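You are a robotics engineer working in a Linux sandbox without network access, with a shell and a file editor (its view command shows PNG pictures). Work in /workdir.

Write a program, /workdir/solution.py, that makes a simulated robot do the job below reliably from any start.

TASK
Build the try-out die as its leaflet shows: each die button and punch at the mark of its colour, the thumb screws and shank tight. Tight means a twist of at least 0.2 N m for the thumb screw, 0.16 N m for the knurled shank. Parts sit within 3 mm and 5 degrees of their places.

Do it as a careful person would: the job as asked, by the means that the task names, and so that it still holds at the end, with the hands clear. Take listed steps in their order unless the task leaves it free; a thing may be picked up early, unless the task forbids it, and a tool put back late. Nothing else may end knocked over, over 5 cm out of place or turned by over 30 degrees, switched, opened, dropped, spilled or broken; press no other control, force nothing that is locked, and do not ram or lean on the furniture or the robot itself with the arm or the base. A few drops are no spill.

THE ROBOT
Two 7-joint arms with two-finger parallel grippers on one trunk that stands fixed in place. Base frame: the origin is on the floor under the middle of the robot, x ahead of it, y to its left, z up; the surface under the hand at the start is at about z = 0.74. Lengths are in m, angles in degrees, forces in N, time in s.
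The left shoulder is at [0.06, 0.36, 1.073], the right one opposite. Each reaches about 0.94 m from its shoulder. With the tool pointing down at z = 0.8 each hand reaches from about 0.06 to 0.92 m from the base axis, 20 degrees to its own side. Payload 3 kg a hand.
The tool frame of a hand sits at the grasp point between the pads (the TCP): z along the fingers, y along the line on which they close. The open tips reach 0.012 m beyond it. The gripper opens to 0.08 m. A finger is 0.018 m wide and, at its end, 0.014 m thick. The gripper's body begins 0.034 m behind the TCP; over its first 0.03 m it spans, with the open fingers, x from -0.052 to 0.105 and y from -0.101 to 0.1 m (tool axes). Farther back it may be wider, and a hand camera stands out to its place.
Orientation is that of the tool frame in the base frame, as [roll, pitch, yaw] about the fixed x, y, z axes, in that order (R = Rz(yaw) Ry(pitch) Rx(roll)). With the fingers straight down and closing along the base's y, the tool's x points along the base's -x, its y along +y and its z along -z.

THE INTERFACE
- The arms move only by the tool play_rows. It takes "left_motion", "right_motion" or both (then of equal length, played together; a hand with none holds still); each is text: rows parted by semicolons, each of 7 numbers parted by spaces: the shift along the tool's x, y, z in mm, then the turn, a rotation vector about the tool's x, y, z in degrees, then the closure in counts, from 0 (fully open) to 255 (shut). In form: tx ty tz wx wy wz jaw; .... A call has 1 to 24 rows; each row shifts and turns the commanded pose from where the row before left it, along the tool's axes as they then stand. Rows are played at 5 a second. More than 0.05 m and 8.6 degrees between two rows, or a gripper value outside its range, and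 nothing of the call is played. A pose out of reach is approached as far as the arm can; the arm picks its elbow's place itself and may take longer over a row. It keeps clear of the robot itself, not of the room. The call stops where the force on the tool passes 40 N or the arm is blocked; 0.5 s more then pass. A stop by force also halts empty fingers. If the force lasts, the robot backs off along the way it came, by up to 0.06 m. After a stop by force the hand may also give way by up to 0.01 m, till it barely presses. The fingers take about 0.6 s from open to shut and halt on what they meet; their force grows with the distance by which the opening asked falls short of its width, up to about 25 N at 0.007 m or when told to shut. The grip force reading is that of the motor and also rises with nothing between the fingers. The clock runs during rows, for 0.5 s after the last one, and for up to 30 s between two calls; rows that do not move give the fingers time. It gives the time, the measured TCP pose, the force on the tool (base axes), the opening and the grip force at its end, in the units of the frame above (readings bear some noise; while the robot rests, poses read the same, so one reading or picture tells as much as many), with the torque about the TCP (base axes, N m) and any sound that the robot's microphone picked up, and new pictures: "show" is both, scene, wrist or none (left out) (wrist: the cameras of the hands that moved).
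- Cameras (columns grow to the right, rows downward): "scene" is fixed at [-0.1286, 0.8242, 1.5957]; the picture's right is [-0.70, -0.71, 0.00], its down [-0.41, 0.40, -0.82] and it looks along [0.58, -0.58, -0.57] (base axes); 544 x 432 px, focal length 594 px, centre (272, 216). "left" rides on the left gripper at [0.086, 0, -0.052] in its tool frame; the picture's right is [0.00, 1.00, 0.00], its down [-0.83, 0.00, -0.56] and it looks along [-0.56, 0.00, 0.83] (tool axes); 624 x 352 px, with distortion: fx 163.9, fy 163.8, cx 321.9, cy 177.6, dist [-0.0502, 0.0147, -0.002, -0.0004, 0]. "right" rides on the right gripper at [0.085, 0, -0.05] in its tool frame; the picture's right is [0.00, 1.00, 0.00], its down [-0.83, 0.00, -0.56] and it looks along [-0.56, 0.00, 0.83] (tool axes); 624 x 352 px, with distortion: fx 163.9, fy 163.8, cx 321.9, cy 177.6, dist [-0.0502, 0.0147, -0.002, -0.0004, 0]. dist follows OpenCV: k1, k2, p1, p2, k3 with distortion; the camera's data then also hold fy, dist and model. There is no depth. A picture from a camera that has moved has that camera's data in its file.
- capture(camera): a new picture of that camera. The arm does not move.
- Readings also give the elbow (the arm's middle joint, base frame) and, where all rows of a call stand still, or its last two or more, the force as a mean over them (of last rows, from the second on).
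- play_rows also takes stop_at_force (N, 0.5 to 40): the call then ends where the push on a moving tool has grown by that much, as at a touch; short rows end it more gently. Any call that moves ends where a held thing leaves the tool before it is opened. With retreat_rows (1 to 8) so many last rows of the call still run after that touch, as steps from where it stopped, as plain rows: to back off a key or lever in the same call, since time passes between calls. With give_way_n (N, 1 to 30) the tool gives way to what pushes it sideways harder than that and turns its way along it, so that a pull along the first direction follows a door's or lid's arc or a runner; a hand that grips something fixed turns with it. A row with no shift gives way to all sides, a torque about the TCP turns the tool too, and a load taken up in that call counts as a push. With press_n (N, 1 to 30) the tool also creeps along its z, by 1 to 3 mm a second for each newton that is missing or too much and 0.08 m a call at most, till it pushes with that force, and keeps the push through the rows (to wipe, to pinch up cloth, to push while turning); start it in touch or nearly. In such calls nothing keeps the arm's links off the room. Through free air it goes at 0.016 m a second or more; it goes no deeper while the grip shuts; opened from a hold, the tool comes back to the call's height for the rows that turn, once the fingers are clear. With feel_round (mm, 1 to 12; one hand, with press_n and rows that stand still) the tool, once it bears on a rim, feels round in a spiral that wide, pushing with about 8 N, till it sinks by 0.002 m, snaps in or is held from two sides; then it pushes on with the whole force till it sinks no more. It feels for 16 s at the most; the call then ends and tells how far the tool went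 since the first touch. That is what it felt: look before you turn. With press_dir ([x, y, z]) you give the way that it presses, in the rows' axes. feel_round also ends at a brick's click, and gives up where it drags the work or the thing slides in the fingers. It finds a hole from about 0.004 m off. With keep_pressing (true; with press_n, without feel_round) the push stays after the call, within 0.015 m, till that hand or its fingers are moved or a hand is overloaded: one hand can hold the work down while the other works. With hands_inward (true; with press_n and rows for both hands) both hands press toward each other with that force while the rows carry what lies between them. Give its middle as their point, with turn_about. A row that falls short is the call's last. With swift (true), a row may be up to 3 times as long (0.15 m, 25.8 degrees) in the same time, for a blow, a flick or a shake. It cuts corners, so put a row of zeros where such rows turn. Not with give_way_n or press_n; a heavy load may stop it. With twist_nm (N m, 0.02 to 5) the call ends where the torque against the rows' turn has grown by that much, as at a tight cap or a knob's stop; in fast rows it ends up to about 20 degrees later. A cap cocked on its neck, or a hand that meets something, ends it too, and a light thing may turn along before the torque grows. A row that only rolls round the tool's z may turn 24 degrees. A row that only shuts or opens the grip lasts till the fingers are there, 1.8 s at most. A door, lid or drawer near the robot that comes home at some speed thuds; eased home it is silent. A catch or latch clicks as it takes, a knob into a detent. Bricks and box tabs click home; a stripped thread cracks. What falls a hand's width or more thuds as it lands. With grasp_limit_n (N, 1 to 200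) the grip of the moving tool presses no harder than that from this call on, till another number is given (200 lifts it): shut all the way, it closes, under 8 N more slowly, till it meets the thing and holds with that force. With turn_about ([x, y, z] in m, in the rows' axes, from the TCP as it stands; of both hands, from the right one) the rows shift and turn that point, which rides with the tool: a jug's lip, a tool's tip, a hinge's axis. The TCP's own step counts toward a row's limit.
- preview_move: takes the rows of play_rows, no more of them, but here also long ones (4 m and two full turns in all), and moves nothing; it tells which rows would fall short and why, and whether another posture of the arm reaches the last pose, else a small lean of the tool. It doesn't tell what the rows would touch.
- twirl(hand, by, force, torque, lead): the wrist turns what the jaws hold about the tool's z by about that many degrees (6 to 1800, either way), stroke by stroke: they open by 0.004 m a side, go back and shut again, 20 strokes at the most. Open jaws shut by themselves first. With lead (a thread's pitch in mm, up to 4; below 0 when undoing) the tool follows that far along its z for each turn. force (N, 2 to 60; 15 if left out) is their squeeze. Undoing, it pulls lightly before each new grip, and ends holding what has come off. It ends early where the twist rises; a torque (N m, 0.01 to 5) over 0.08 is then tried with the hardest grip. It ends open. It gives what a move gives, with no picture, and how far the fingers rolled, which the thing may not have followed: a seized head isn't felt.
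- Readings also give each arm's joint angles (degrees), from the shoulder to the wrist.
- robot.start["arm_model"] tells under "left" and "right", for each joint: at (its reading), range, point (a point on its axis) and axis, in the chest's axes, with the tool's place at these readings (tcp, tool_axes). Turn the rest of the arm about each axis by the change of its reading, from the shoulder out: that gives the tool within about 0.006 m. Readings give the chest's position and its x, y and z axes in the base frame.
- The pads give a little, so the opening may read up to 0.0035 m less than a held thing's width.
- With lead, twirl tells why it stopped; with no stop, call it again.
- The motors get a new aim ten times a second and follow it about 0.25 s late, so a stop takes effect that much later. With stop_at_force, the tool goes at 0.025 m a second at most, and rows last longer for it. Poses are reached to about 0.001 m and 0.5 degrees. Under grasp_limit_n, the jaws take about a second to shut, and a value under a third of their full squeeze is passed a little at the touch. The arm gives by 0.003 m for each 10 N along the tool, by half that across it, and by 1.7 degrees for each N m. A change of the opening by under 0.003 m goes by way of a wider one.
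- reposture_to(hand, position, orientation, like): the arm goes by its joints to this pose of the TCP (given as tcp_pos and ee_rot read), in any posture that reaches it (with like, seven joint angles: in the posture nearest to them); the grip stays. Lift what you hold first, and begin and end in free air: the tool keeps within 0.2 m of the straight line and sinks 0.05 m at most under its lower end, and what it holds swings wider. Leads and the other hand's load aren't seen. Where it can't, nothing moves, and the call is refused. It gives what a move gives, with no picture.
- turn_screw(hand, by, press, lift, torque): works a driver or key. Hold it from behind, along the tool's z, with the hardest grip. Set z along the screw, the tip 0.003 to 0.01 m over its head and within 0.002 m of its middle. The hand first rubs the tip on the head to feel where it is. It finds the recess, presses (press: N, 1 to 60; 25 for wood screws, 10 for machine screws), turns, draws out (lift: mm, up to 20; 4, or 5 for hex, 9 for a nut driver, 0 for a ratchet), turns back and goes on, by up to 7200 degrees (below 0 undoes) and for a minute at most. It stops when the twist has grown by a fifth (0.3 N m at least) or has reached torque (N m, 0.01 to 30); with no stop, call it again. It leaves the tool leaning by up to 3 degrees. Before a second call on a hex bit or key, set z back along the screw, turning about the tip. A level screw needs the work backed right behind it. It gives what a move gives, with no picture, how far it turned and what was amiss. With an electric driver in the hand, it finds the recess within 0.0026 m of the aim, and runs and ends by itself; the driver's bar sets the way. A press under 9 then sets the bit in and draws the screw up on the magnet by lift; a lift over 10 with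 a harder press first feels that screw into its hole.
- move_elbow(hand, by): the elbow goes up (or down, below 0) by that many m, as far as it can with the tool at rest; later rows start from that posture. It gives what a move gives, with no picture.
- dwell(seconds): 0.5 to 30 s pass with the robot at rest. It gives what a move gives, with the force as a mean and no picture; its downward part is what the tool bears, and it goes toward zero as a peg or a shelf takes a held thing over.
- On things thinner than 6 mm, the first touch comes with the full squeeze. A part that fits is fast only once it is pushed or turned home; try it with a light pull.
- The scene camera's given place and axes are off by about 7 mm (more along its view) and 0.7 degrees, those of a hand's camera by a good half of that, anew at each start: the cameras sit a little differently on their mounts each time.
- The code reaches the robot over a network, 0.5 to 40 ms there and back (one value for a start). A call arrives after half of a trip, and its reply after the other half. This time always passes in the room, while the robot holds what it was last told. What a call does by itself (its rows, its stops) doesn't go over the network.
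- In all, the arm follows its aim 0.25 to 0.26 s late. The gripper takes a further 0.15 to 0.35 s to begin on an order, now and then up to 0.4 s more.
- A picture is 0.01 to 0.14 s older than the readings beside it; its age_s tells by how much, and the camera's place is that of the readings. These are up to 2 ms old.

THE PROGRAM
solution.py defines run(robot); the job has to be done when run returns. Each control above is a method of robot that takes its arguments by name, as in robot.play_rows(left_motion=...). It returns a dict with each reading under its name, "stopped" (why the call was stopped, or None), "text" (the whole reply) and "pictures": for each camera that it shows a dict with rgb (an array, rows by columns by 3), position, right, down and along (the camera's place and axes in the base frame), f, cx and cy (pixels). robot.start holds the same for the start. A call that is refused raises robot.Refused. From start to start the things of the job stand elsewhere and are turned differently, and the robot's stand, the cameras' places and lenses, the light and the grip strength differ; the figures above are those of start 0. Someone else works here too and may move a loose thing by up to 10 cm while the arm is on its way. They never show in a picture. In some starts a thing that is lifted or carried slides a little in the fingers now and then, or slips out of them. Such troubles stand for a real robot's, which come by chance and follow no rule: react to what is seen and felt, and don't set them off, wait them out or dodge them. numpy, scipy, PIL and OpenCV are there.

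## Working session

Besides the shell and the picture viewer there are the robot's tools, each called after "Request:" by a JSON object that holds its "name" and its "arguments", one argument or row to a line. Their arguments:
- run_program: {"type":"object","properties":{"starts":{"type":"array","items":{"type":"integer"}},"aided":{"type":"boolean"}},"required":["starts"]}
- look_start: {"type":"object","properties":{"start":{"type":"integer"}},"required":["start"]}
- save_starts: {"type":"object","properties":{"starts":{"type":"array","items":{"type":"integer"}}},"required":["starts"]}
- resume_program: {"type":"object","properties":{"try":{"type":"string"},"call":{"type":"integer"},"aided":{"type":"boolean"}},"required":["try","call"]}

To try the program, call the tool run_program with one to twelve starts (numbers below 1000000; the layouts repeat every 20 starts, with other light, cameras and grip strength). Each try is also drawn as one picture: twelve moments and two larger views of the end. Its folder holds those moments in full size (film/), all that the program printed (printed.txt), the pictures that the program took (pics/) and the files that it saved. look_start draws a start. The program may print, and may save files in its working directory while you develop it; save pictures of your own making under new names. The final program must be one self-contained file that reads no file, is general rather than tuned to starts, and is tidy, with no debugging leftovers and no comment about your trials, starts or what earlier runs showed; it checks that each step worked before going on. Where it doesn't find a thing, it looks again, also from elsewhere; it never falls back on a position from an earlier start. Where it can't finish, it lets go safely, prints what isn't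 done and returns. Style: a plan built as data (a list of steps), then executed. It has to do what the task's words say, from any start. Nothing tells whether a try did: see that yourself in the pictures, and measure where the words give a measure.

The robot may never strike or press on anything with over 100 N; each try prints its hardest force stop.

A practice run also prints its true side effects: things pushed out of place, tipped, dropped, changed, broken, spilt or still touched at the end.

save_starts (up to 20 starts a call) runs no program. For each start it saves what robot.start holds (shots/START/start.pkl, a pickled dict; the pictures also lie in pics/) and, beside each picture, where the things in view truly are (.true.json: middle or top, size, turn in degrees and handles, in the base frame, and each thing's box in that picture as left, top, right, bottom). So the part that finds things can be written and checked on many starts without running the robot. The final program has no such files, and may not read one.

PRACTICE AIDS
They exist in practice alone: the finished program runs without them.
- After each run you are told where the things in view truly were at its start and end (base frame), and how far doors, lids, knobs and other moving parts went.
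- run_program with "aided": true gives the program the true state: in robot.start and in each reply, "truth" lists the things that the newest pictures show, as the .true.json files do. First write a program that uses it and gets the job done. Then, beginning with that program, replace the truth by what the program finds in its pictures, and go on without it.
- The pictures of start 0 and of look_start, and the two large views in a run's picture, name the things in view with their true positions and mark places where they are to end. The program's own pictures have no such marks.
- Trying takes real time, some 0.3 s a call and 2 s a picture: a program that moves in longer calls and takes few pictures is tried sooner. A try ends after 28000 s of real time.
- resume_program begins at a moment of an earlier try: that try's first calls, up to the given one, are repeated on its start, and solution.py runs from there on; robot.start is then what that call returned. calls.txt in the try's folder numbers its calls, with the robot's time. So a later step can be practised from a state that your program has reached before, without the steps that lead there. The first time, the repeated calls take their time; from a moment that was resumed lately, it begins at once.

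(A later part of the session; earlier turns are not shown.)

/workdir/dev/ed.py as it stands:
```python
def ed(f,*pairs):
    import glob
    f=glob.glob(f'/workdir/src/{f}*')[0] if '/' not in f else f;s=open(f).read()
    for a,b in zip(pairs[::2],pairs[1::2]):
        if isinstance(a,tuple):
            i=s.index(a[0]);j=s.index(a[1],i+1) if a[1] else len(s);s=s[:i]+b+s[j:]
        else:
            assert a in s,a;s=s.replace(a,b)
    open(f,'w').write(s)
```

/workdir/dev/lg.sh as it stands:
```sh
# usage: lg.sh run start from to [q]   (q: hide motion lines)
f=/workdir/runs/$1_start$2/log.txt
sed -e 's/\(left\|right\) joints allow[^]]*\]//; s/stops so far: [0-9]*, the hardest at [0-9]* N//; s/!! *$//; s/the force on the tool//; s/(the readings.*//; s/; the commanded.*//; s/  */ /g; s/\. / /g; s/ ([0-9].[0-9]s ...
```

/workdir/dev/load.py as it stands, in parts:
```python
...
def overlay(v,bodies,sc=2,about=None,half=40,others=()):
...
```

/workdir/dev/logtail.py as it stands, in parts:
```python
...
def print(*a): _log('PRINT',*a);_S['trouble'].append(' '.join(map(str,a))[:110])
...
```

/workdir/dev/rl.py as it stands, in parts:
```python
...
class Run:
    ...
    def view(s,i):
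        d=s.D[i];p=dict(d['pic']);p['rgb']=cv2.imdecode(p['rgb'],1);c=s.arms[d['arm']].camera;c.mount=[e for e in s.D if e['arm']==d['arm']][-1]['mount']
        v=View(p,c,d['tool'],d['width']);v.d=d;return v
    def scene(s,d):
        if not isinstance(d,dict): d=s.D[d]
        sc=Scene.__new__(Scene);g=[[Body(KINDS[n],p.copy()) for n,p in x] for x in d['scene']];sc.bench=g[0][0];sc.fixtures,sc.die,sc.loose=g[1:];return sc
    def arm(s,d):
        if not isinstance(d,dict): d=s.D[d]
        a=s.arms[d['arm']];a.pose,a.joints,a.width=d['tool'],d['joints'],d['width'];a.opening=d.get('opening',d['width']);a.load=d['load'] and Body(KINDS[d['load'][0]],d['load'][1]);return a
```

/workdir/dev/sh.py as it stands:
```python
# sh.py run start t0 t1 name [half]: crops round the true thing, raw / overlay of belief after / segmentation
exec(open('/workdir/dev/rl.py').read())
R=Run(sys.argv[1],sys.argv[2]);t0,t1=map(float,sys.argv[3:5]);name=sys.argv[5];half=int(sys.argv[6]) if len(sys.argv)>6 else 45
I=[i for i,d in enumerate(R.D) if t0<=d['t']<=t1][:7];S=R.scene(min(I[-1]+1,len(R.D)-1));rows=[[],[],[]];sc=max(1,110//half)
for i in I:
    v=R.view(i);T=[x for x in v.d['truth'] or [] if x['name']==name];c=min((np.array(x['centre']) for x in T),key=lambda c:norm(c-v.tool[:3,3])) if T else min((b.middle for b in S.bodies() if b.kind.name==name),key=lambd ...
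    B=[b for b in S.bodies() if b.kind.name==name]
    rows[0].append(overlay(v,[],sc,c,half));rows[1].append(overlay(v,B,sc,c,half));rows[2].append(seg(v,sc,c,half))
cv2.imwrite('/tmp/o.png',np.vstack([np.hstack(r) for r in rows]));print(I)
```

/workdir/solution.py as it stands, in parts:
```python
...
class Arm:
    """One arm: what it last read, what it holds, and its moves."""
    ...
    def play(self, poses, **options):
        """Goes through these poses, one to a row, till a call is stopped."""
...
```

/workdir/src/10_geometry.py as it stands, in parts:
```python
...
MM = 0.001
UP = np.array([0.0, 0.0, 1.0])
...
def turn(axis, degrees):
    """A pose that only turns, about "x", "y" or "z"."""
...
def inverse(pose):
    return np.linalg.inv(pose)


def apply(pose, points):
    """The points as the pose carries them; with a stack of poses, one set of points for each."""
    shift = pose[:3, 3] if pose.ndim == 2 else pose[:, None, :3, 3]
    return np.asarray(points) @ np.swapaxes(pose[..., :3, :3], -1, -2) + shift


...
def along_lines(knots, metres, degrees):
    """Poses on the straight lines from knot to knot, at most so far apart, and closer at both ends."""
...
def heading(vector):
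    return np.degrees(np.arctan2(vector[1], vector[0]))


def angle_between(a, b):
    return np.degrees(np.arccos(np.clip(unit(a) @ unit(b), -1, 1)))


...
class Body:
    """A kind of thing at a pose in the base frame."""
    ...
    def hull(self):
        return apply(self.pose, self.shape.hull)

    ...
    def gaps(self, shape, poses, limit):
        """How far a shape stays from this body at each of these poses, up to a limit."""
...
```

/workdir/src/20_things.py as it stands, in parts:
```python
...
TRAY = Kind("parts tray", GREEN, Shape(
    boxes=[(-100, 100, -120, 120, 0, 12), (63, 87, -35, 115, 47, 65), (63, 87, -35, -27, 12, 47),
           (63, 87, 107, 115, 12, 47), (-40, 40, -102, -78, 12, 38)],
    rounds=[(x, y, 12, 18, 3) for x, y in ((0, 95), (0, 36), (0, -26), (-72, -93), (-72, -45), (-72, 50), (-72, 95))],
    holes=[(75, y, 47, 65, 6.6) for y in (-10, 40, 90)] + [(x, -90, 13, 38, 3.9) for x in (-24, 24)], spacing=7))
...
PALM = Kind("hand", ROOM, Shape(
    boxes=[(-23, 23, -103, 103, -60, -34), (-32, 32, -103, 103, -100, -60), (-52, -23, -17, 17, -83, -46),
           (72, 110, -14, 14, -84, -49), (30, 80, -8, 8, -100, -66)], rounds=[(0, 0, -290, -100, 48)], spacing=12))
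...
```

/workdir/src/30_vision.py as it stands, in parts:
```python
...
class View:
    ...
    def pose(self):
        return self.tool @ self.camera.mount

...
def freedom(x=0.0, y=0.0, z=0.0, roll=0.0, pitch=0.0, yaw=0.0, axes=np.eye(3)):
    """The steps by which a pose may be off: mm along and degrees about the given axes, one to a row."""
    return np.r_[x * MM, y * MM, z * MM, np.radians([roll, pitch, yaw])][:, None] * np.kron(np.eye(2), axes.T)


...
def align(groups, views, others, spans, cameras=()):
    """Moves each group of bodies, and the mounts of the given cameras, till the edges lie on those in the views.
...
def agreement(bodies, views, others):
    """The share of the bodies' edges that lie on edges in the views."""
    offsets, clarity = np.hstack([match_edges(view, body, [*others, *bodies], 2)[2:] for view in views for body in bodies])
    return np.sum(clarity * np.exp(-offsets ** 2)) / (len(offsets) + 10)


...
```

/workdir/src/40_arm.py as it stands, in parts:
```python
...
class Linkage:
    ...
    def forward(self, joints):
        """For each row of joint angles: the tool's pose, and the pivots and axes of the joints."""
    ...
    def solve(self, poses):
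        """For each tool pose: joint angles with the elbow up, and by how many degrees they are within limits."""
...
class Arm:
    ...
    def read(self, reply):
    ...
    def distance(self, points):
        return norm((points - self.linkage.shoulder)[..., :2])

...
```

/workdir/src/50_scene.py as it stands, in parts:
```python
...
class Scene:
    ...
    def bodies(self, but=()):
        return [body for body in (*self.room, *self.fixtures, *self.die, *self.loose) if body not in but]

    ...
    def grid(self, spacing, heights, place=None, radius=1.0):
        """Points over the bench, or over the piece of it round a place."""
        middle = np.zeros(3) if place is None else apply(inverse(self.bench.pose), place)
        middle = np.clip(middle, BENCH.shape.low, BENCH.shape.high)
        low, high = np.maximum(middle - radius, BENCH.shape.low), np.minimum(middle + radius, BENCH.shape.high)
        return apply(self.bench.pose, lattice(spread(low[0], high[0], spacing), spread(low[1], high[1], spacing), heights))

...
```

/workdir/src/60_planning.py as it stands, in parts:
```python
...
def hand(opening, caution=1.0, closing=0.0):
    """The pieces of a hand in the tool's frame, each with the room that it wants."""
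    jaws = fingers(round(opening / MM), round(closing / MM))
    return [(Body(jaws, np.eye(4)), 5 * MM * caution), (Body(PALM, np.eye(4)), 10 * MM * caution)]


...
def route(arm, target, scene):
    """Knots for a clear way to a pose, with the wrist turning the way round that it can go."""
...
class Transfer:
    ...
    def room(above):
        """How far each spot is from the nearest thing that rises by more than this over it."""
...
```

View /tmp/o.png

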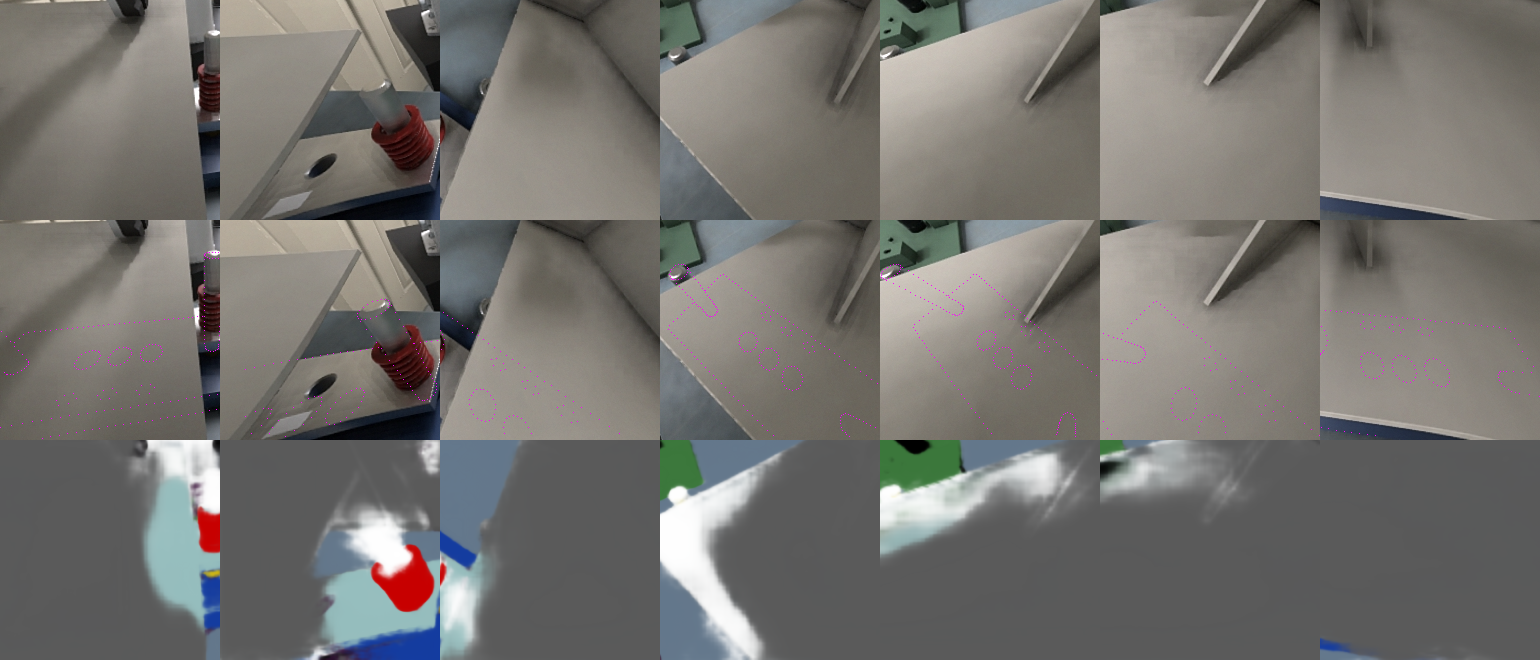

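```bash
cd /workdir && sh dev/lg.sh 019 63 745 790 | grep play_ | cut -c1-170; grep -c "leant" runs/01[6-9]_*/log.txt | grep -v ":0"; grep -h "leant" runs/01[6-9]_*/log.txt | sed 's/  */ /g' | cut -c1-200; ls runs/019_start63/film
```

```text
 747.8  play_ r 6 [ 739 -296.6 837.3] F [0.3, 1.4, 0.0] w 79.6 [ -8 41 15 95 -14 45 29.]
 750.7  play_ r 6 [ 820.1 -254.7 835.7] F [0.4, 0.5, 0.2] w 79.6 [ 1 58 11 65 -11 59 43.]
 760.5  play_ r 1 [ 820 -254.8 835.9] F [-0.1, 0.2, 0.4] w 35.0 [ 1 58 11 65 -11 59 42.]
 766.2  play_ r 24 [ 778.6 -296.3 803.8] F [0.7, 0.1, -0.6] w 35.0 [ -13 69 36 54 -34 82 -135.]
 768.0  play_ r 6 [ 770.2 -304.9 795.7] F [-0.5, 0.1, 0.0] w 35.0 [ -14 72 39 51 -37 87 -173.]
 772.5  play_ r 8 stop_=8 [ 769.5 -304.3 767 ] F [-0.1, -0.1, 0.2] w 35.0
 773.6  play_ r 1 [ 769.5 -304.3 766.9] F [0.2, 0.4, -0.3] w 21.1 [ -5 71 20 50 -21 82 -178.]
 776.1  play_ r 10 [ 769.9 -304.9 796.6] F [-1.2, 0.4, 0.6] w 21.1 [ -6 68 21 52 -21 84 -178.]
 782.9  play_ r 24 [ 535.3 -439.8 844 ] F [0.6, 0.9, -0.8] w 21.1 [ -32 22 22 125 -8 55 -170.]
 788.0  play_ r 23 [ 321.1 -538.2 885.3] F [0.5, 0.3, 0.4] w 21.1 [ -45 -8 11 157 3 51 -181.] !! the right wrist leant on something, up to 16 N
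runs/016_start34/log.txt:7
runs/019_start63/log.txt:1
 841.1 . play_ l 24 [806. 245.8 879.5] F [0.9, -0.7, -0.4] w 13.9 [12. 50. -5. 71. 4. 59. 12.] !! the left wrist leant on something, up to 11 N stopped in row 7 (left hand): the arm was blocked; the c
 843.5 . play_ l 7 [804.7 245.1 827.5] F [-0.5, -0.4, -0.8] w 13.9 [12. 55. -4. 70. 4. 56. 12.] !! the left wrist leant on something, up to 8 N
 896.0 . play_ l 24 [804.6 247.6 887.1] F [0.2, -0.2, -0.7] w 13.9 [ 23. 51. -21. 71. 18. 61. 9.] !! the left wrist leant on something, up to 18 N stopped in row 8 (left hand): the arm was blocked; th
 948.4 . play_ l 24 [803.9 244.1 880.3] F [-0.5, -0.1, -0.4] w 13.9 [ 23. 52. -20. 71. 18. 61. 13.] !! the left wrist leant on something, up to 25 N stopped in row 7 (left hand): the arm was blocked; 
 994.9 . play_ l 24 [803.2 243.8 880.8] F [0.0, 0.8, 0.1] w 14.1 [ -3. 50. 17. 72. -15. 59. -175.] !! the left wrist leant on something, up to 27 N stopped in row 7 (left hand): the arm was blocked (h
1038.5 . play_ l 24 [804.8 244.5 885.1] F [0.3, -1.1, 0.1] w 13.9 [ 21. 51. -18. 71. 16. 60. 10.] !! the left wrist leant on something, up to 13 N stopped in row 7 (left hand): the arm was blocked; th
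1040.9 . play_ l 7 [805.3 241.7 826.8] F [-0.1, -0.3, -1.3] w 13.9 [ 20. 57. -17. 69. 17. 57. 11.] !! the left wrist leant on something, up to 7 N
 788.0 . play_ r 23 [ 321.1 -538.2 885.3] F [0.5, 0.3, 0.4] w 21.1 [ -45. -8. 11. 157. 3. 51. -181.] !! the right wrist leant on something, up to 16 N
00_0s.png
01_26s.png
02_60s.png
03_137s.png
04_177s.png
05_220s.png
06_276s.png
07_345s.png
08_431s.png
09_564s.png
10_698s.png
11_859s.png
```

View /workdir/runs/019_start63/film.png

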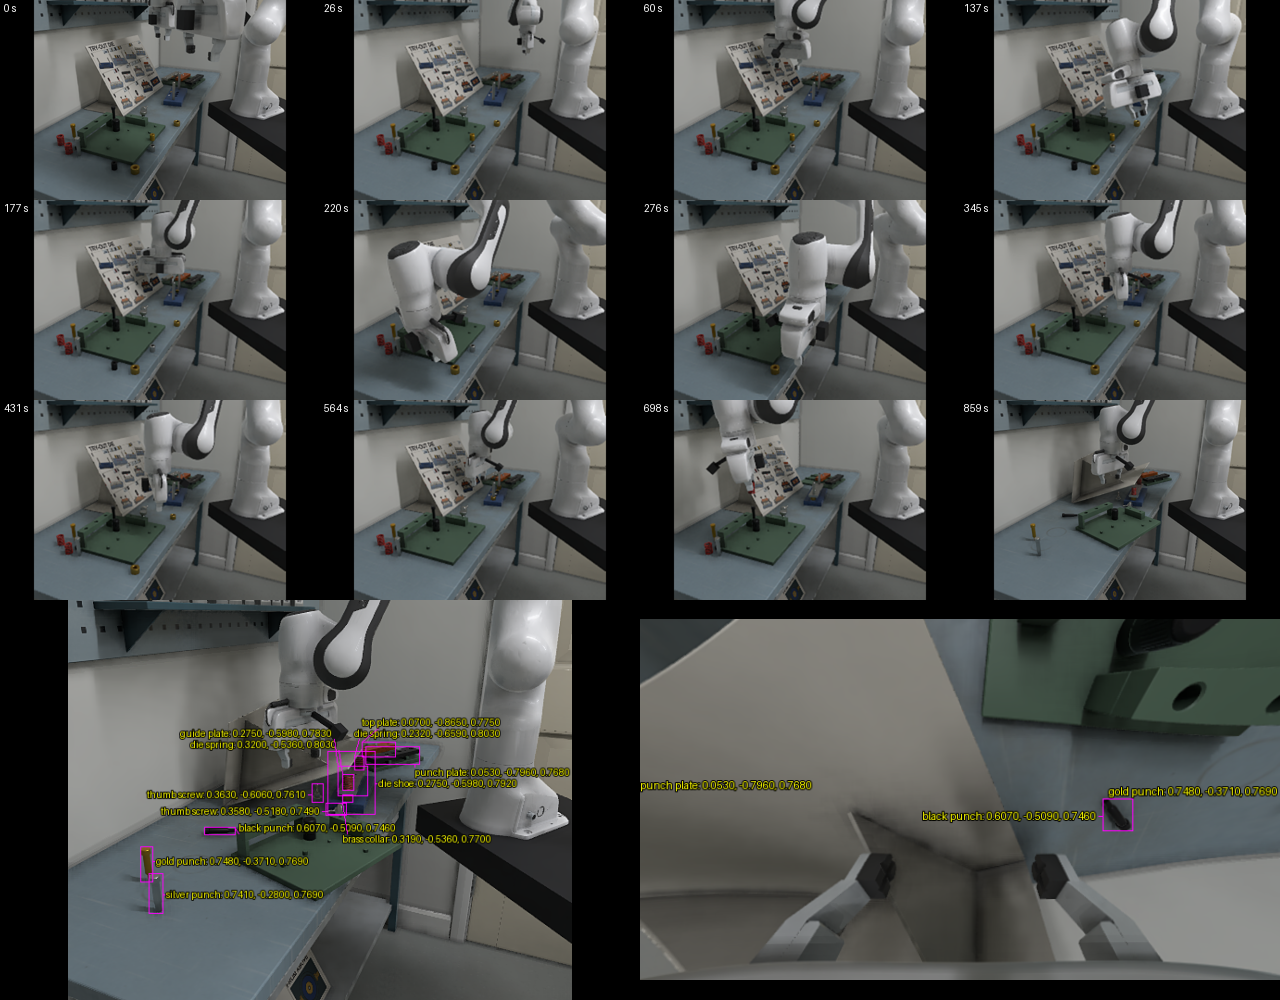

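```bash
cd /workdir && cat > /tmp/w.py <<'E'
exec(open('/workdir/dev/rl.py').read())
R=Run(19,63);i=[i for i,d in enumerate(R.D) if d['t']>777][0];d=R.D[i];S=R.scene(i);a=R.arm(i);a.opening=0
tg=R.D[i+1]['tool'];K=route(a,tg,S);P=np.array([a.pose,*along_lines([a.pose,*K],.012,8)]);print(len(P),P[24][:3,3])
L=S.room[1];j,_=a.linkage.solve(P);_,piv,ax=a.linkage.forward(j)
print('leaflet model',apply(L.pose,(0,0,.1485)),heading(L.pose[:,0]),[(t['centre'],t['yaw'],t['tilt'],t['size']) for e in R.D[:i] for t in e['truth'] if 'leaflet' in t['name']][:1])
for k in range(0,len(P),3):
    e,w,ac=piv[k,3],piv[k,5],.06*ax[k,5];b=np.array([w+s*(e-w)+q*ac for s in(0,.3,.6) for q in(-1,1)])
    print(k,P[k][:3,3],j[k].round(),'palm %.0f'%(L.gaps(PALM.shape,P[k:k+1],.2)[0]/MM),'balls %.0f'%((L.distance(b).min()-.06)/MM),'lean %.0f'%angle_between(P[k][:3,2],-UP),apply(inverse(P[k]),piv[k,5:]).ravel(),apply(inverse(L.pose),apply(P[k],(0,0,-.25))))
v=R.view(i-2);ims=[overlay(R.view(k),[L],1) for k in (5,6,9,10)];cv2.imwrite('/tmp/o.png',grid(ims,2))
E
OMP_NUM_THREADS=1 python /tmp/w.py
```

```text
48 [ 0.54 -0.44  0.84]
leaflet model [ 0.46 -0.68  0.87] -44.98734527805693 []
0 [ 0.77 -0.3   0.8 ] [   5.   66.   -0.   52.   -2.   82. -184.] palm 200 balls 160 lean 20 [-0.09 -0.01 -0.21  0.    0.   -0.1 ] [-0.07  0.56  0.29]
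3 [ 0.75 -0.32  0.8 ] [   4.   58.   -0.   67.   -1.   76. -183.] palm 179 balls 154 lean 20 [-0.09 -0.   -0.21  0.    0.   -0.1 ] [-0.08  0.53  0.29]
6 [ 0.72 -0.34  0.81] [   2.   50.    0.   79.   -1.   71. -181.] palm 141 balls 137 lean 20 [-0.09 -0.   -0.21  0.   -0.   -0.1 ] [-0.09  0.49  0.3 ]
9 [ 0.69 -0.35  0.81] [   1.   44.    0.   90.   -0.   67. -180.] palm 104 balls 115 lean 20 [-0.09 -0.   -0.21 -0.    0.   -0.1 ] [-0.1   0.45  0.3 ]
12 [ 0.66 -0.37  0.82] [  -1.   39.    0.   98.    0.   63. -179.] palm 68 balls 98 lean 20 [-0.09  0.   -0.21  0.    0.   -0.1 ] [-0.1   0.42  0.3 ]
15 [ 0.63 -0.39  0.83] [  -3.   34.    0.  106.    1.   60. -178.] palm 40 balls 89 lean 20 [-0.09  0.   -0.21  0.   -0.   -0.1 ] [-0.11  0.38  0.3 ]
18 [ 0.6  -0.41  0.83] [  -5.   29.    0.  113.    1.   58. -177.] palm 18 balls 91 lean 20 [-0.09  0.   -0.21  0.    0.   -0.1 ] [-0.12  0.34  0.31]
21 [ 0.57 -0.42  0.84] [  -8.   25.    0.  120.    2.   56. -177.] palm 15 balls 101 lean 20 [-0.09  0.   -0.21  0.   -0.   -0.1 ] [-0.13  0.31  0.31]
24 [ 0.54 -0.44  0.84] [ -10.   20.    0.  126.    2.   54. -177.] palm 29 balls 114 lean 20 [-0.09  0.01 -0.21 -0.   -0.   -0.1 ] [-0.14  0.27  0.31]
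27 [ 0.51 -0.46  0.85] [ -13.   16.    0.  131.    2.   53. -176.] palm 25 balls 128 lean 20 [-0.09  0.01 -0.21  0.    0.   -0.1 ] [-0.15  0.23  0.31]
30 [ 0.48 -0.47  0.86] [ -16.   12.    0.  136.    2.   52. -176.] palm 16 balls 142 lean 20 [-0.09  0.01 -0.21 -0.    0.   -0.1 ] [-0.15  0.19  0.32]
33 [ 0.45 -0.49  0.86] [ -20.    8.    0.  141.    2.   51. -177.] palm 25 balls 156 lean 20 [-0.09  0.01 -0.21  0.   -0.   -0.1 ] [-0.16  0.16  0.32]
36 [ 0.42 -0.51  0.87] [ -23.    4.    0.  145.    2.   51. -177.] palm 34 balls 171 lean 20 [-0.09  0.   -0.21  0.   -0.   -0.1 ] [-0.17  0.12  0.32]
39 [ 0.39 -0.53  0.88] [ -27.    1.    0.  149.    2.   51. -178.] palm 44 balls 186 lean 20 [-0.09  0.   -0.21  0.    0.   -0.1 ] [-0.18  0.08  0.32]
42 [ 0.36 -0.54  0.88] [ -32.   -3.   -0.  152.    1.   51. -179.] palm 55 balls 201 lean 20 [-0.09  0.   -0.21 -0.   -0.   -0.1 ] [-0.19  0.04  0.32]
45 [ 0.33 -0.54  0.89] [ -35.   -7.   -0.  156.    1.   51. -179.] palm 73 balls 222 lean 20 [-0.09  0.   -0.21 -0.    0.   -0.1 ] [-0.21  0.02  0.32]
```

View /tmp/o.png

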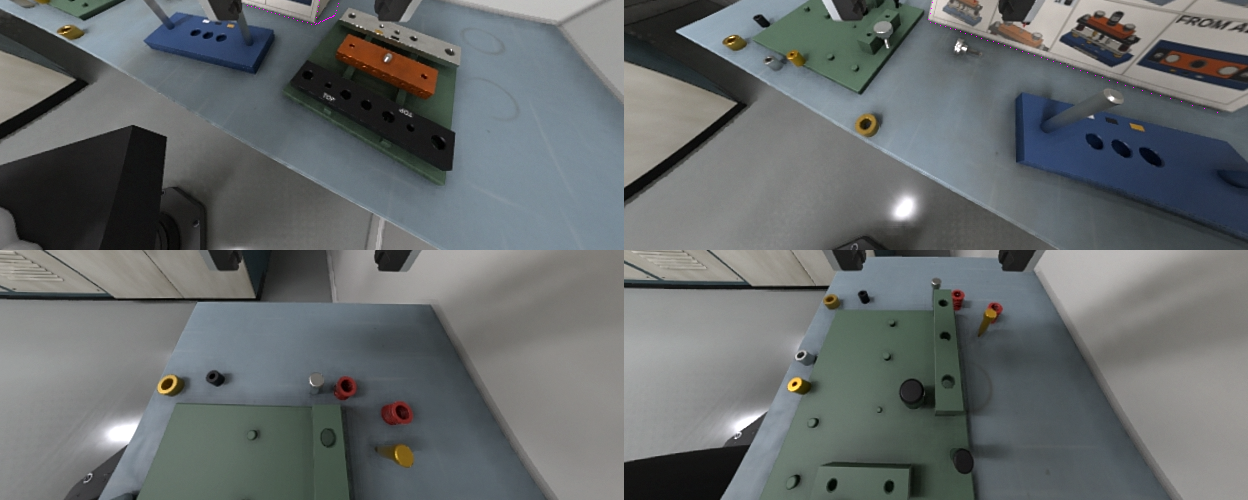

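```bash
cd /workdir && cat > /tmp/w.py <<'E'
exec(open('/workdir/dev/rl.py').read())
R=Run(19,63);i=[i for i,d in enumerate(R.D) if d['t']>777][0];d=R.D[i];S=R.scene(i);a=R.arm(i);a.opening=0
tg=R.D[i+1]['tool'];K=route(a,tg,S);P=np.array([a.pose,*along_lines([a.pose,*K],.012,8)])
for nm,(pc,_) in zip(('fing','palm','load'),hand(a.width)+[(a.load,0)]):
  for b in S.bodies():
    g=b.gaps(pc.shape,P@pc.pose,.03)
    if g.min()<.025: k=g.argmin();H=apply(P[k]@pc.pose,pc.shape.hull);print(nm,b.kind.name,k,round(g.min()/MM),pc.shape.hull[b.distance(H).argmin()]/MM,apply(inverse(b.pose),H[b.distance(H).argmin()])/MM)
A=overlay(R.view(i),[S.room[1],S.fixtures[0]],1);B=overlay(R.view(i+1),[S.room[1],S.fixtures[0]],1)
f=[cv2.imread(f'/workdir/runs/019_start63/film/{n}.png') for n in('10_698s','11_859s')];print(f[0].shape)
cv2.imwrite('/tmp/o.png',np.vstack([np.hstack([A,B]),np.hstack([cv2.resize(x[:330,:416],(624,495)) for x in f])]))
E
OMP_NUM_THREADS=1 python /tmp/w.py
```

```text
fing knurled shank 15 21 [  9.  -17.5  12. ] [17.75 -8.36 59.77]
fing black punch 17 7 [ 9.  24.5 12. ] [-1.91 12.35 63.65]
fing gold punch 4 9 [11.  35.5 -7. ] [ 3.46 12.99 66.39]
fing silver punch 1 3 [ -9.   -24.5    9.63] [ 9.56 -4.18 51.28]
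palm leaflet 19 11 [ 23. 103. -34.] [ -8.67 216.71 129.49]
palm walls and shelf 34 14 [  38.83   28.21 -290.  ] [ 71.38 133.11 384.03]
load parts tray 1 19 [10.27  3.34  0.  ] [ -99.79 -124.01   30.33]
load die shoe 47 15 [-0. -7.  0.] [ 82.35  -0.51 118.29]
load knurled shank 14 6 [10.27 -3.34  0.  ] [  8.32 -12.57  45.1 ]
load black punch 19 15 [-8.74  6.35  0.  ] [-18.08  13.79  55.06]
load silver punch 2 18 [  3.34 -10.27  30.  ] [ 11.37 -22.6   62.31]
(400, 640, 3)
```

View /tmp/o.png

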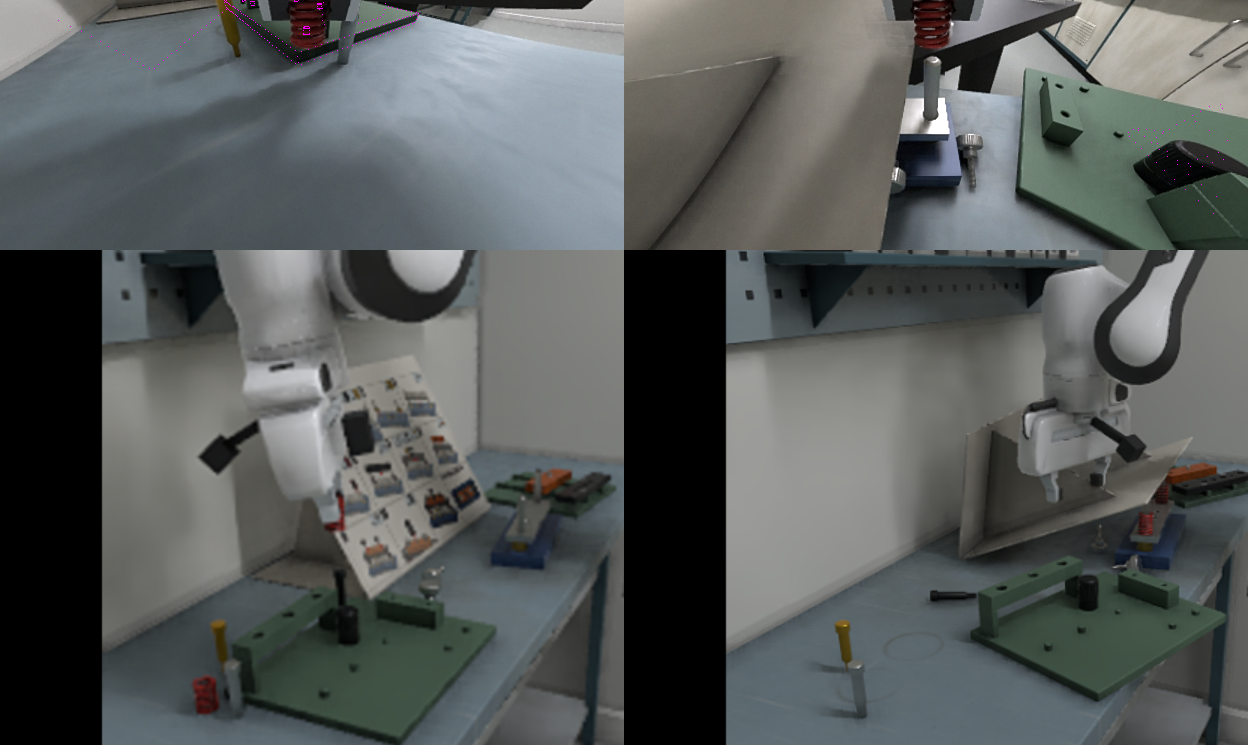

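```bash
cd /workdir && grep -n " 77[67]\.\| 78[28]\." runs/019_start63/calls.txt | cut -c1-330
```

```text
400:400 776.1 s play_rows
401:401 777.1 s dwell
402:402 777.2 s capture
403:403 782.9 s play_rows
404:404 788.0 s play_rows
```

```bash
cd /workdir && cat > /tmp/w.py <<'E'
exec(open('/workdir/dev/rl.py').read())
R=Run(19,63);i=[i for i,d in enumerate(R.D) if d['t']>777][0];d=R.D[i];S=R.scene(i);a=R.arm(i);a.opening=0
tg=R.D[i+1]['tool'];K=route(a,tg,S);P=np.array([*along_lines([a.pose,*K],.012,8)])
open('/tmp/tail.py','w').write('''
def run(robot):
    P=np.array(%s);a=Arm.__new__(Arm);a.robot=robot;a.name='right';a.load=None;a.opening=0;a.read(robot.dwell(seconds=.5));k=0
    for n in (13,16,19,22,25,28,31,34,38):
        a.play(P[k:n]);k=n;r=robot.dwell(seconds=.5);print(n,a.pose[:3,3].round(3),r['right_wrist_force'])
        for c in 'scene','right': cv2.imwrite(f'x_{c}{n}.png',robot.capture(camera=c)['pictures'][c]['rgb'][...,::-1])
'''%P.tolist())
E
OMP_NUM_THREADS=1 python /tmp/w.py; cat src/*.py /tmp/tail.py > solution.py; export OMP_NUM_THREADS=1; (nice python dev/label.py 19_65 19_46 19_70 19_51 19_54 19_58 19_59 19_49 19_63_775 18_33 18_36 18_37 18_41 18_45 18_50 > /tmp/label.txt 2>&1 &)
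```

```text
(no output)
```

Request:
{"name": "resume_program", "arguments": {
  "try": "019_start63",
  "call": 402
}}

```text
start 63: the program ran to its end; ended at 800 s after 37 calls; force stops 0; side effects: ds spring is still touched; tryout die leaflet is still touched; picture: runs/020_start63/film.png
truly, at the start (base frame, m): die shoe middle [0.276, -0.598, 0.792], turned 54.0 degrees; gold die button middle [0.521, -0.266, 0.762], turned -20.0 degrees; gold punch middle [0.748, -0.371, 0.769], turned 128.0 degrees; black die button middle [0.66, -0.181, 0.75], turned -21.0 degrees; black punch middle [0.605, -0.437, 0.781], turned -87.0 degrees; silver die button middle [0.536, -0.223, 0.75], turned -7.0 degrees; silver punch middle [0.741, -0.28, 0.769], turned -50.0 degrees; brass collar middle [0.612, -0.148, 0.748], turned -45.0 degrees; die spring middle [0.768, -0.305, 0.755], turned -68.0 degrees; brass collar middle [0.394, -0.348, 0.748], turned -103.0 degrees; die spring middle [0.789, -0.364, 0.755], turned -47.0 degrees; guide plate middle [0.168, -0.882, 0.767], turned -142.0 degrees; punch plate middle [0.079, -0.769, 0.768], turned -142.0 degrees; top plate middle [0.123, -0.825, 0.775], turned -142.0 degrees; thumb screw middle [0.506, -0.398, 0.773], turned -123.0 degrees; thumb screw middle [0.458, -0.515, 0.752], turned 136.0 degrees
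truly, at the end (base frame, m): die shoe middle [0.276, -0.598, 0.792], turned 54.0 degrees; gold die button middle [0.261, -0.619, 0.764], turned -65.0 degrees; gold punch middle [0.748, -0.371, 0.769], turned 128.0 degrees; black die button middle [0.276, -0.598, 0.764], turned 44.0 degrees; black punch middle [0.566, -0.505, 0.746], turned -89.0 degrees; silver die button middle [0.291, -0.578, 0.764], turned 64.0 degrees; silver punch middle [0.741, -0.28, 0.769], turned -50.0 degrees; brass collar middle [0.32, -0.537, 0.77], turned -127.0 degrees; die spring middle [0.393, -0.522, 0.86], turned -107.0 degrees; brass collar middle [0.232, -0.66, 0.77], turned 122.0 degrees; die spring middle [0.231, -0.659, 0.803], turned -101.0 degrees; guide plate middle [0.276, -0.598, 0.783], turned 55.0 degrees; punch plate middle [0.04, -0.805, 0.768], turned -172.0 degrees; top plate middle [0.049, -0.876, 0.775], turned -172.0 degrees; thumb screw middle [0.355, -0.421, 0.748], turned -114.0 degrees; thumb screw middle [0.375, -0.515, 0.749], turned 100.0 degrees
13 [ 0.648 -0.373  0.822] [8.7, 5.3, -2.4]
16 [ 0.614 -0.398  0.828] [0.2, -0.6, -0.1]
19 [ 0.586 -0.41   0.834] [0.1, -0.1, -0.3]
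22 [ 0.555 -0.428  0.84 ] [-0.7, 0.6, -0.6]
25 [ 0.526 -0.445  0.847] [-0.1, -0.9, -0.3]
28 [ 0.498 -0.459  0.855] [3.4, 7.7, 1.9]
31 [ 0.467 -0.48   0.858] [5.2, 6.3, 1.6]
34 [ 0.435 -0.497  0.864] [5.7, 7.2, 1.9]
38 [ 0.394 -0.523  0.872] [0.4, 0.2, -0.4]
```

```bash
cd /workdir && python -c "
import cv2,numpy as np
d='runs/020_start63/'
S=[cv2.imread(d+f'x_scene{n}.png') for n in (13,19,25,28)];R=[cv2.imread(d+f'x_right{n}.png')[::-1,::-1] for n in (13,19,25,28)]
cv2.imwrite('/tmp/o.png',np.vstack([np.hstack([cv2.resize(s[120:300,230:410],(400,400),interpolation=cv2.INTER_CUBIC) for s in S]),np.hstack([cv2.resize(r,(400,226)) for r in R])]))"
```

```text
(no output)
```

View /tmp/o.png

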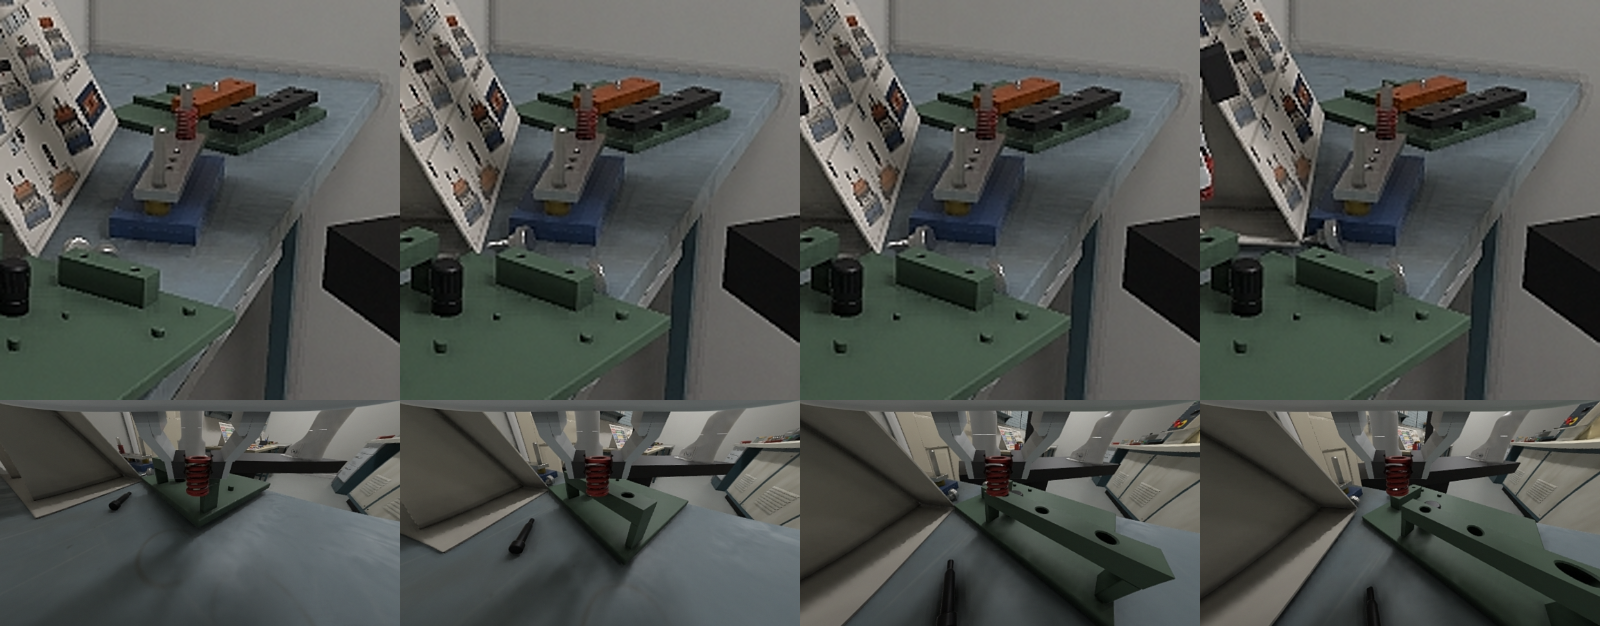

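```bash
cd /workdir && cat > /tmp/w.py <<'E'
exec(open('/workdir/dev/rl.py').read())
for f in sorted(glob.glob('runs/01[789]_*/log.txt')):
    r,n=f.split('/')[1].split('_start');R=Run(r,n);I=[i for i,d in enumerate(R.D) if d['scene'] and d['scene'][2]]
    if not I: continue
    S=R.scene(I[0]);V=[R.view(i) for i in range(2,I[0])];T=S.fixtures[0];o=[]
    for a in 0,180:
        b=Body(TRAY,T.pose@turn('z',a));o.append(round(agreement([b],V,S.room),2))
    print(r,n,*o,[(round(heading((inverse(S.bench.pose)@x.pose)[:,0])),*(apply(inverse(S.bench.pose),x.pose[:3,3])[:2]/MM).round().tolist()) for x in S.fixtures],flush=True)
E
OMP_NUM_THREADS=1 python /tmp/w.py
```

```text
017 22 0.6 0.33 [(-2, -77.0, 355.0), (-1, -36.0, -328.0)]
017 23 0.57 0.32 [(0, -72.0, 346.0), (-7, -55.0, -339.0)]
017 25 0.55 0.3 [(0, -71.0, 296.0), (-177, -70.0, -381.0)]
017 27 0.55 0.31 [(0, -71.0, 345.0), (177, -82.0, -332.0)]
017 28 0.6 0.33 [(0, -71.0, 358.0), (-4, -86.0, -327.0)]
017 29 0.58 0.35 [(0, -71.0, 345.0), (0, -51.0, -335.0)]
017 30 0.62 0.35 [(0, -71.0, 346.0), (175, -42.0, -337.0)]
018 33 0.58 0.32 [(0, -71.0, 347.0), (178, -62.0, -331.0)]
018 36 0.57 0.34 [(0, -71.0, 346.0), (0, -95.0, -335.0)]
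018 37 0.58 0.33 [(0, -71.0, 346.0), (-178, -93.0, -330.0)]
018 41 0.56 0.32 [(0, -71.0, 344.0), (-175, -78.0, -340.0)]
018 45 0.56 0.31 [(0, -71.0, 355.0), (-177, -70.0, -322.0)]
018 50 0.58 0.33 [(0, -71.0, 346.0), (175, -45.0, -336.0)]
019 46 0.61 0.35 [(0, -71.0, 345.0), (-180, -55.0, -329.0)]
019 49 0.6 0.36 [(0, -71.0, 347.0), (1, -47.0, -333.0)]
019 51 0.62 0.36 [(0, -71.0, 346.0), (180, -71.0, -330.0)]
019 54 0.59 0.33 [(0, -71.0, 346.0), (-3, -66.0, -335.0)]
019 58 0.6 0.35 [(0, -71.0, 345.0), (0, -75.0, -334.0)]
019 59 0.61 0.34 [(0, -71.0, 346.0), (0, -72.0, -330.0)]
019 63 0.35 0.57 [(-180, -71.0, 346.0), (173, -55.0, -339.0)]
019 65 0.59 0.33 [(0, -71.0, 346.0), (-177, -70.0, -331.0)]
019 70 0.61 0.33 [(0, -71.0, 346.0), (175, -45.0, -337.0)]
```

```bash
cd /workdir && PYTHONPATH=dev python - <<'E'
from ed import ed
ed('50',
'''        align([([body], freedom(10, 10, yaw=3)) for body in found], views, [], np.geomspace(8, 1.5, 30), cameras)
''','''        for spans in np.geomspace(8, 1.5, 30), np.geomspace(3, 1.5, 8):
            align([([body], freedom(10, 10, yaw=3)) for body in found], views, [], spans, cameras)
            trays = [Body(TRAY, found[0].pose @ turn("z", angle)) for angle in range(0, 360, 90)]
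            found[0] = max(trays, key=lambda tray: agreement([tray], views, []))
''',
'''                body.pose = max((body.pose @ turn("z", a) for a in (0, 90)), key=lambda pose: abs(pose[:, 0] @ self.bench.pose[:, 0]))
''','''                body.pose = body.pose @ turn("z", 90 * (abs(body.pose[:, 0] @ self.bench.pose[:, 0]) < 0.7))
''')
ed('60','hand(max(arm.width, arm.opening), 2.5) + ([(arm.load, 12 * MM)]','hand(max(arm.width, arm.opening), 3) + ([(arm.load, 15 * MM)]','troubles.sum() / 10','troubles.sum() / 2')
E
sh dev/lg.sh 019 51 880 1090 | grep -v "view\|move_" | grep -v "w 79\|w 80" | cut -c1-175 | head -50; OMP_NUM_THREADS=1 python dev/sh.py 19 51 880 915 "gold punch" 55
```

```text
 881.3 find_die die shoe [ 573.8 -107.2 740 ] y-90.6 t0.0 err [-0.2 -0.2 -0.5] trueT 0
 881.3 went_down True punch plate [ 573.9 -107.6 818 ] y89.6 t0.0 err [-0.1 0.4 -0 ] trueT 0
 881.3 STEP fit the gold punch cpu 172
 898.8 plan_transfer gold punch [723.3 189.5 756.5] y-88.7 t86.0 err [-0.1 0.8 0.6] trueT 87 left cost 13.8 lean 10 hold [-54.2 0 19.6] y180.0 t100.0 out [-9 12 65.]
 898.8 plan_transfer gold punch [723.3 189.5 756.5] y-88.7 t86.0 err [-0.1 0.8 0.6] trueT 87 left cost 14.4 lean 10 hold [-54.2 0 19.6] y180.0 t100.0 out [-9 12 65.]
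 898.8 plan_transfer gold punch [723.3 189.5 756.5] y-88.7 t86.0 err [-0.1 0.8 0.6] trueT 87 left cost 15.9 lean 10 hold [-54.2 0 19.6] y180.0 t100.0 out [-9 12 65.]
 898.8 take gold punch
 907.4  play_ l 1 [741.9 101.2 840.6] F [0.2, 0.1, 0.0] w 22.0 [ 22 42 -3 100 -27 16 45.]
 909.5  play_ l 8 [677.3 156.1 829.5] F [0.0, 0.1, 0.3] w 22.0 [ 15 34 3 112 -6 25 60.]
 911.6  play_ l 1 stop_=10 [678.1 157.1 830.6] F [0.4, 0.0, 0.1] w 22.0
 915.0  play_ l 15 stop_=8 [678.3 158 776.1] F [-0.3, 0.3, -0.3] w 22.0 !! stopped in row 15 (left hand): changed by as much as was asked
 915.0 PRINT fit the gold punch: something is in the way of the fingers at the gold punch
 915.0 recover
 917.2  play_ l 7 [649 157.1 801.4] F [0.1, 0.7, -0.6] w 22.0 [ 15 34 4 117 -8 19 63.]
 925.3 find_die die shoe [ 573.7 -106.9 740 ] y-90.4 t0.0 err [-0.3 0.1 -0.5] trueT 0
 936.8 find_parts missing ['knurled shank']
 936.8 plan_transfer gold punch [723.3 189 756.5] y-87.7 t86.2 err [-0.3 0.5 0.5] trueT 87 right cost 16.4 lean 10 hold [54.2 0 19.6] y180.0 t100.0 out [-9 12 65.]
 936.8 plan_transfer gold punch [723.3 189 756.5] y-87.7 t86.2 err [-0.3 0.5 0.5] trueT 87 left cost 22.7 lean 10 hold [-54.2 0 19.6] y180.0 t100.0 out [-9 12 65.]
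 936.8 plan_transfer gold punch [723.3 189 756.5] y-87.7 t86.2 err [-0.3 0.5 0.5] trueT 87 left cost 16.2 lean 10 hold [54.2 0 19.6] y180.0 t100.0 out [-9 12 65.]
 936.8 take gold punch
 943.6  play_ r 1 [ 358.6 -397.5 1072.8] F [-1.1, 0.2, 0.1] w 22.3 [-15 -47 7 159 5 68 -12.]
 953.2  play_ r 24 [625.1 64.7 868.8] F [-0.6, -0.5, -0.1] w 22.3 [ 21 42 20 92 -26 47 -127.]
 955.0  play_ r 6 [678.5 156.4 829.9] F [-0.6, 0.4, -0.8] w 22.3 [ 30 67 23 52 -33 61 -164.]
 959.6  play_ r 14 stop_=8 [676 156.3 776.3] F [-1.1, -1.3, 1.4] w 21.8 !! stopped in row 14 (right hand): changed by as much as was asked
 959.6 PRINT fit the gold punch: something is in the way of the fingers at the gold punch
 959.6 recover
 961.5  play_ r 5 [662.5 156.6 790.2] F [0.2, 0.3, -0.5] w 21.9 [ 30 67 22 58 -34 55 -160.]
 970.9 find_die die shoe [ 573.8 -107.5 740 ] y-90.5 t0.0 err [-0.2 -0.5 -0.5] trueT 0
1041.0 find_die die shoe [ 573.8 -107.5 740 ] y-90.6 t0.0 err [-0.2 -0.5 -0.5] trueT 0
1068.1 plan_transfer gold punch [723.9 188.8 756.4] y-59.9 t85.4 err [0.2 0.4 0.8] trueT 87 left cost 20.9 lean 9 hold [-54.2 0 18.1] y180.0 t100.0 out [-12 -9 65.]
1068.1 plan_transfer gold punch [723.9 188.8 756.4] y-59.9 t85.4 err [0.2 0.4 0.8] trueT 87 left cost 21.4 lean 9 hold [-54.2 0 18.1] y180.0 t100.0 out [-12 -9 65.]
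1068.1 plan_transfer gold punch [723.9 188.8 756.4] y-59.9 t85.4 err [0.2 0.4 0.8] trueT 87 left cost 22.9 lean 9 hold [55 0 10.] y180.0 t90.0 out [-9 12 65.]
1068.1 take gold punch
1077.7  play_ l 1 [741.3 242.1 837.6] F [0.9, 0.4, -0.2] w 22.3 [ 15 37 -6 112 -9 7 20.]
1079.8  play_ l 8 [679.2 156.7 828.8] F [-0.1, -0.9, -0.3] w 22.3 [ 24 34 -6 111 8 26 50.]
1081.9  play_ l 1 stop_=10 [678.7 157 830.3] F [0.3, -0.3, 0.5] w 22.3
1085.3  play_ l 15 stop_=8 [676.8 156.8 776.1] F [-1.2, -0.1, -0.3] w 22.4 !! stopped in row 14 (left hand): changed by as much as was asked
1085.3 PRINT fit the gold punch: something is in the way of the fingers at the gold punch
1085.3 Traceback (most recent call last):
[106, 107, 108, 109, 110]
```

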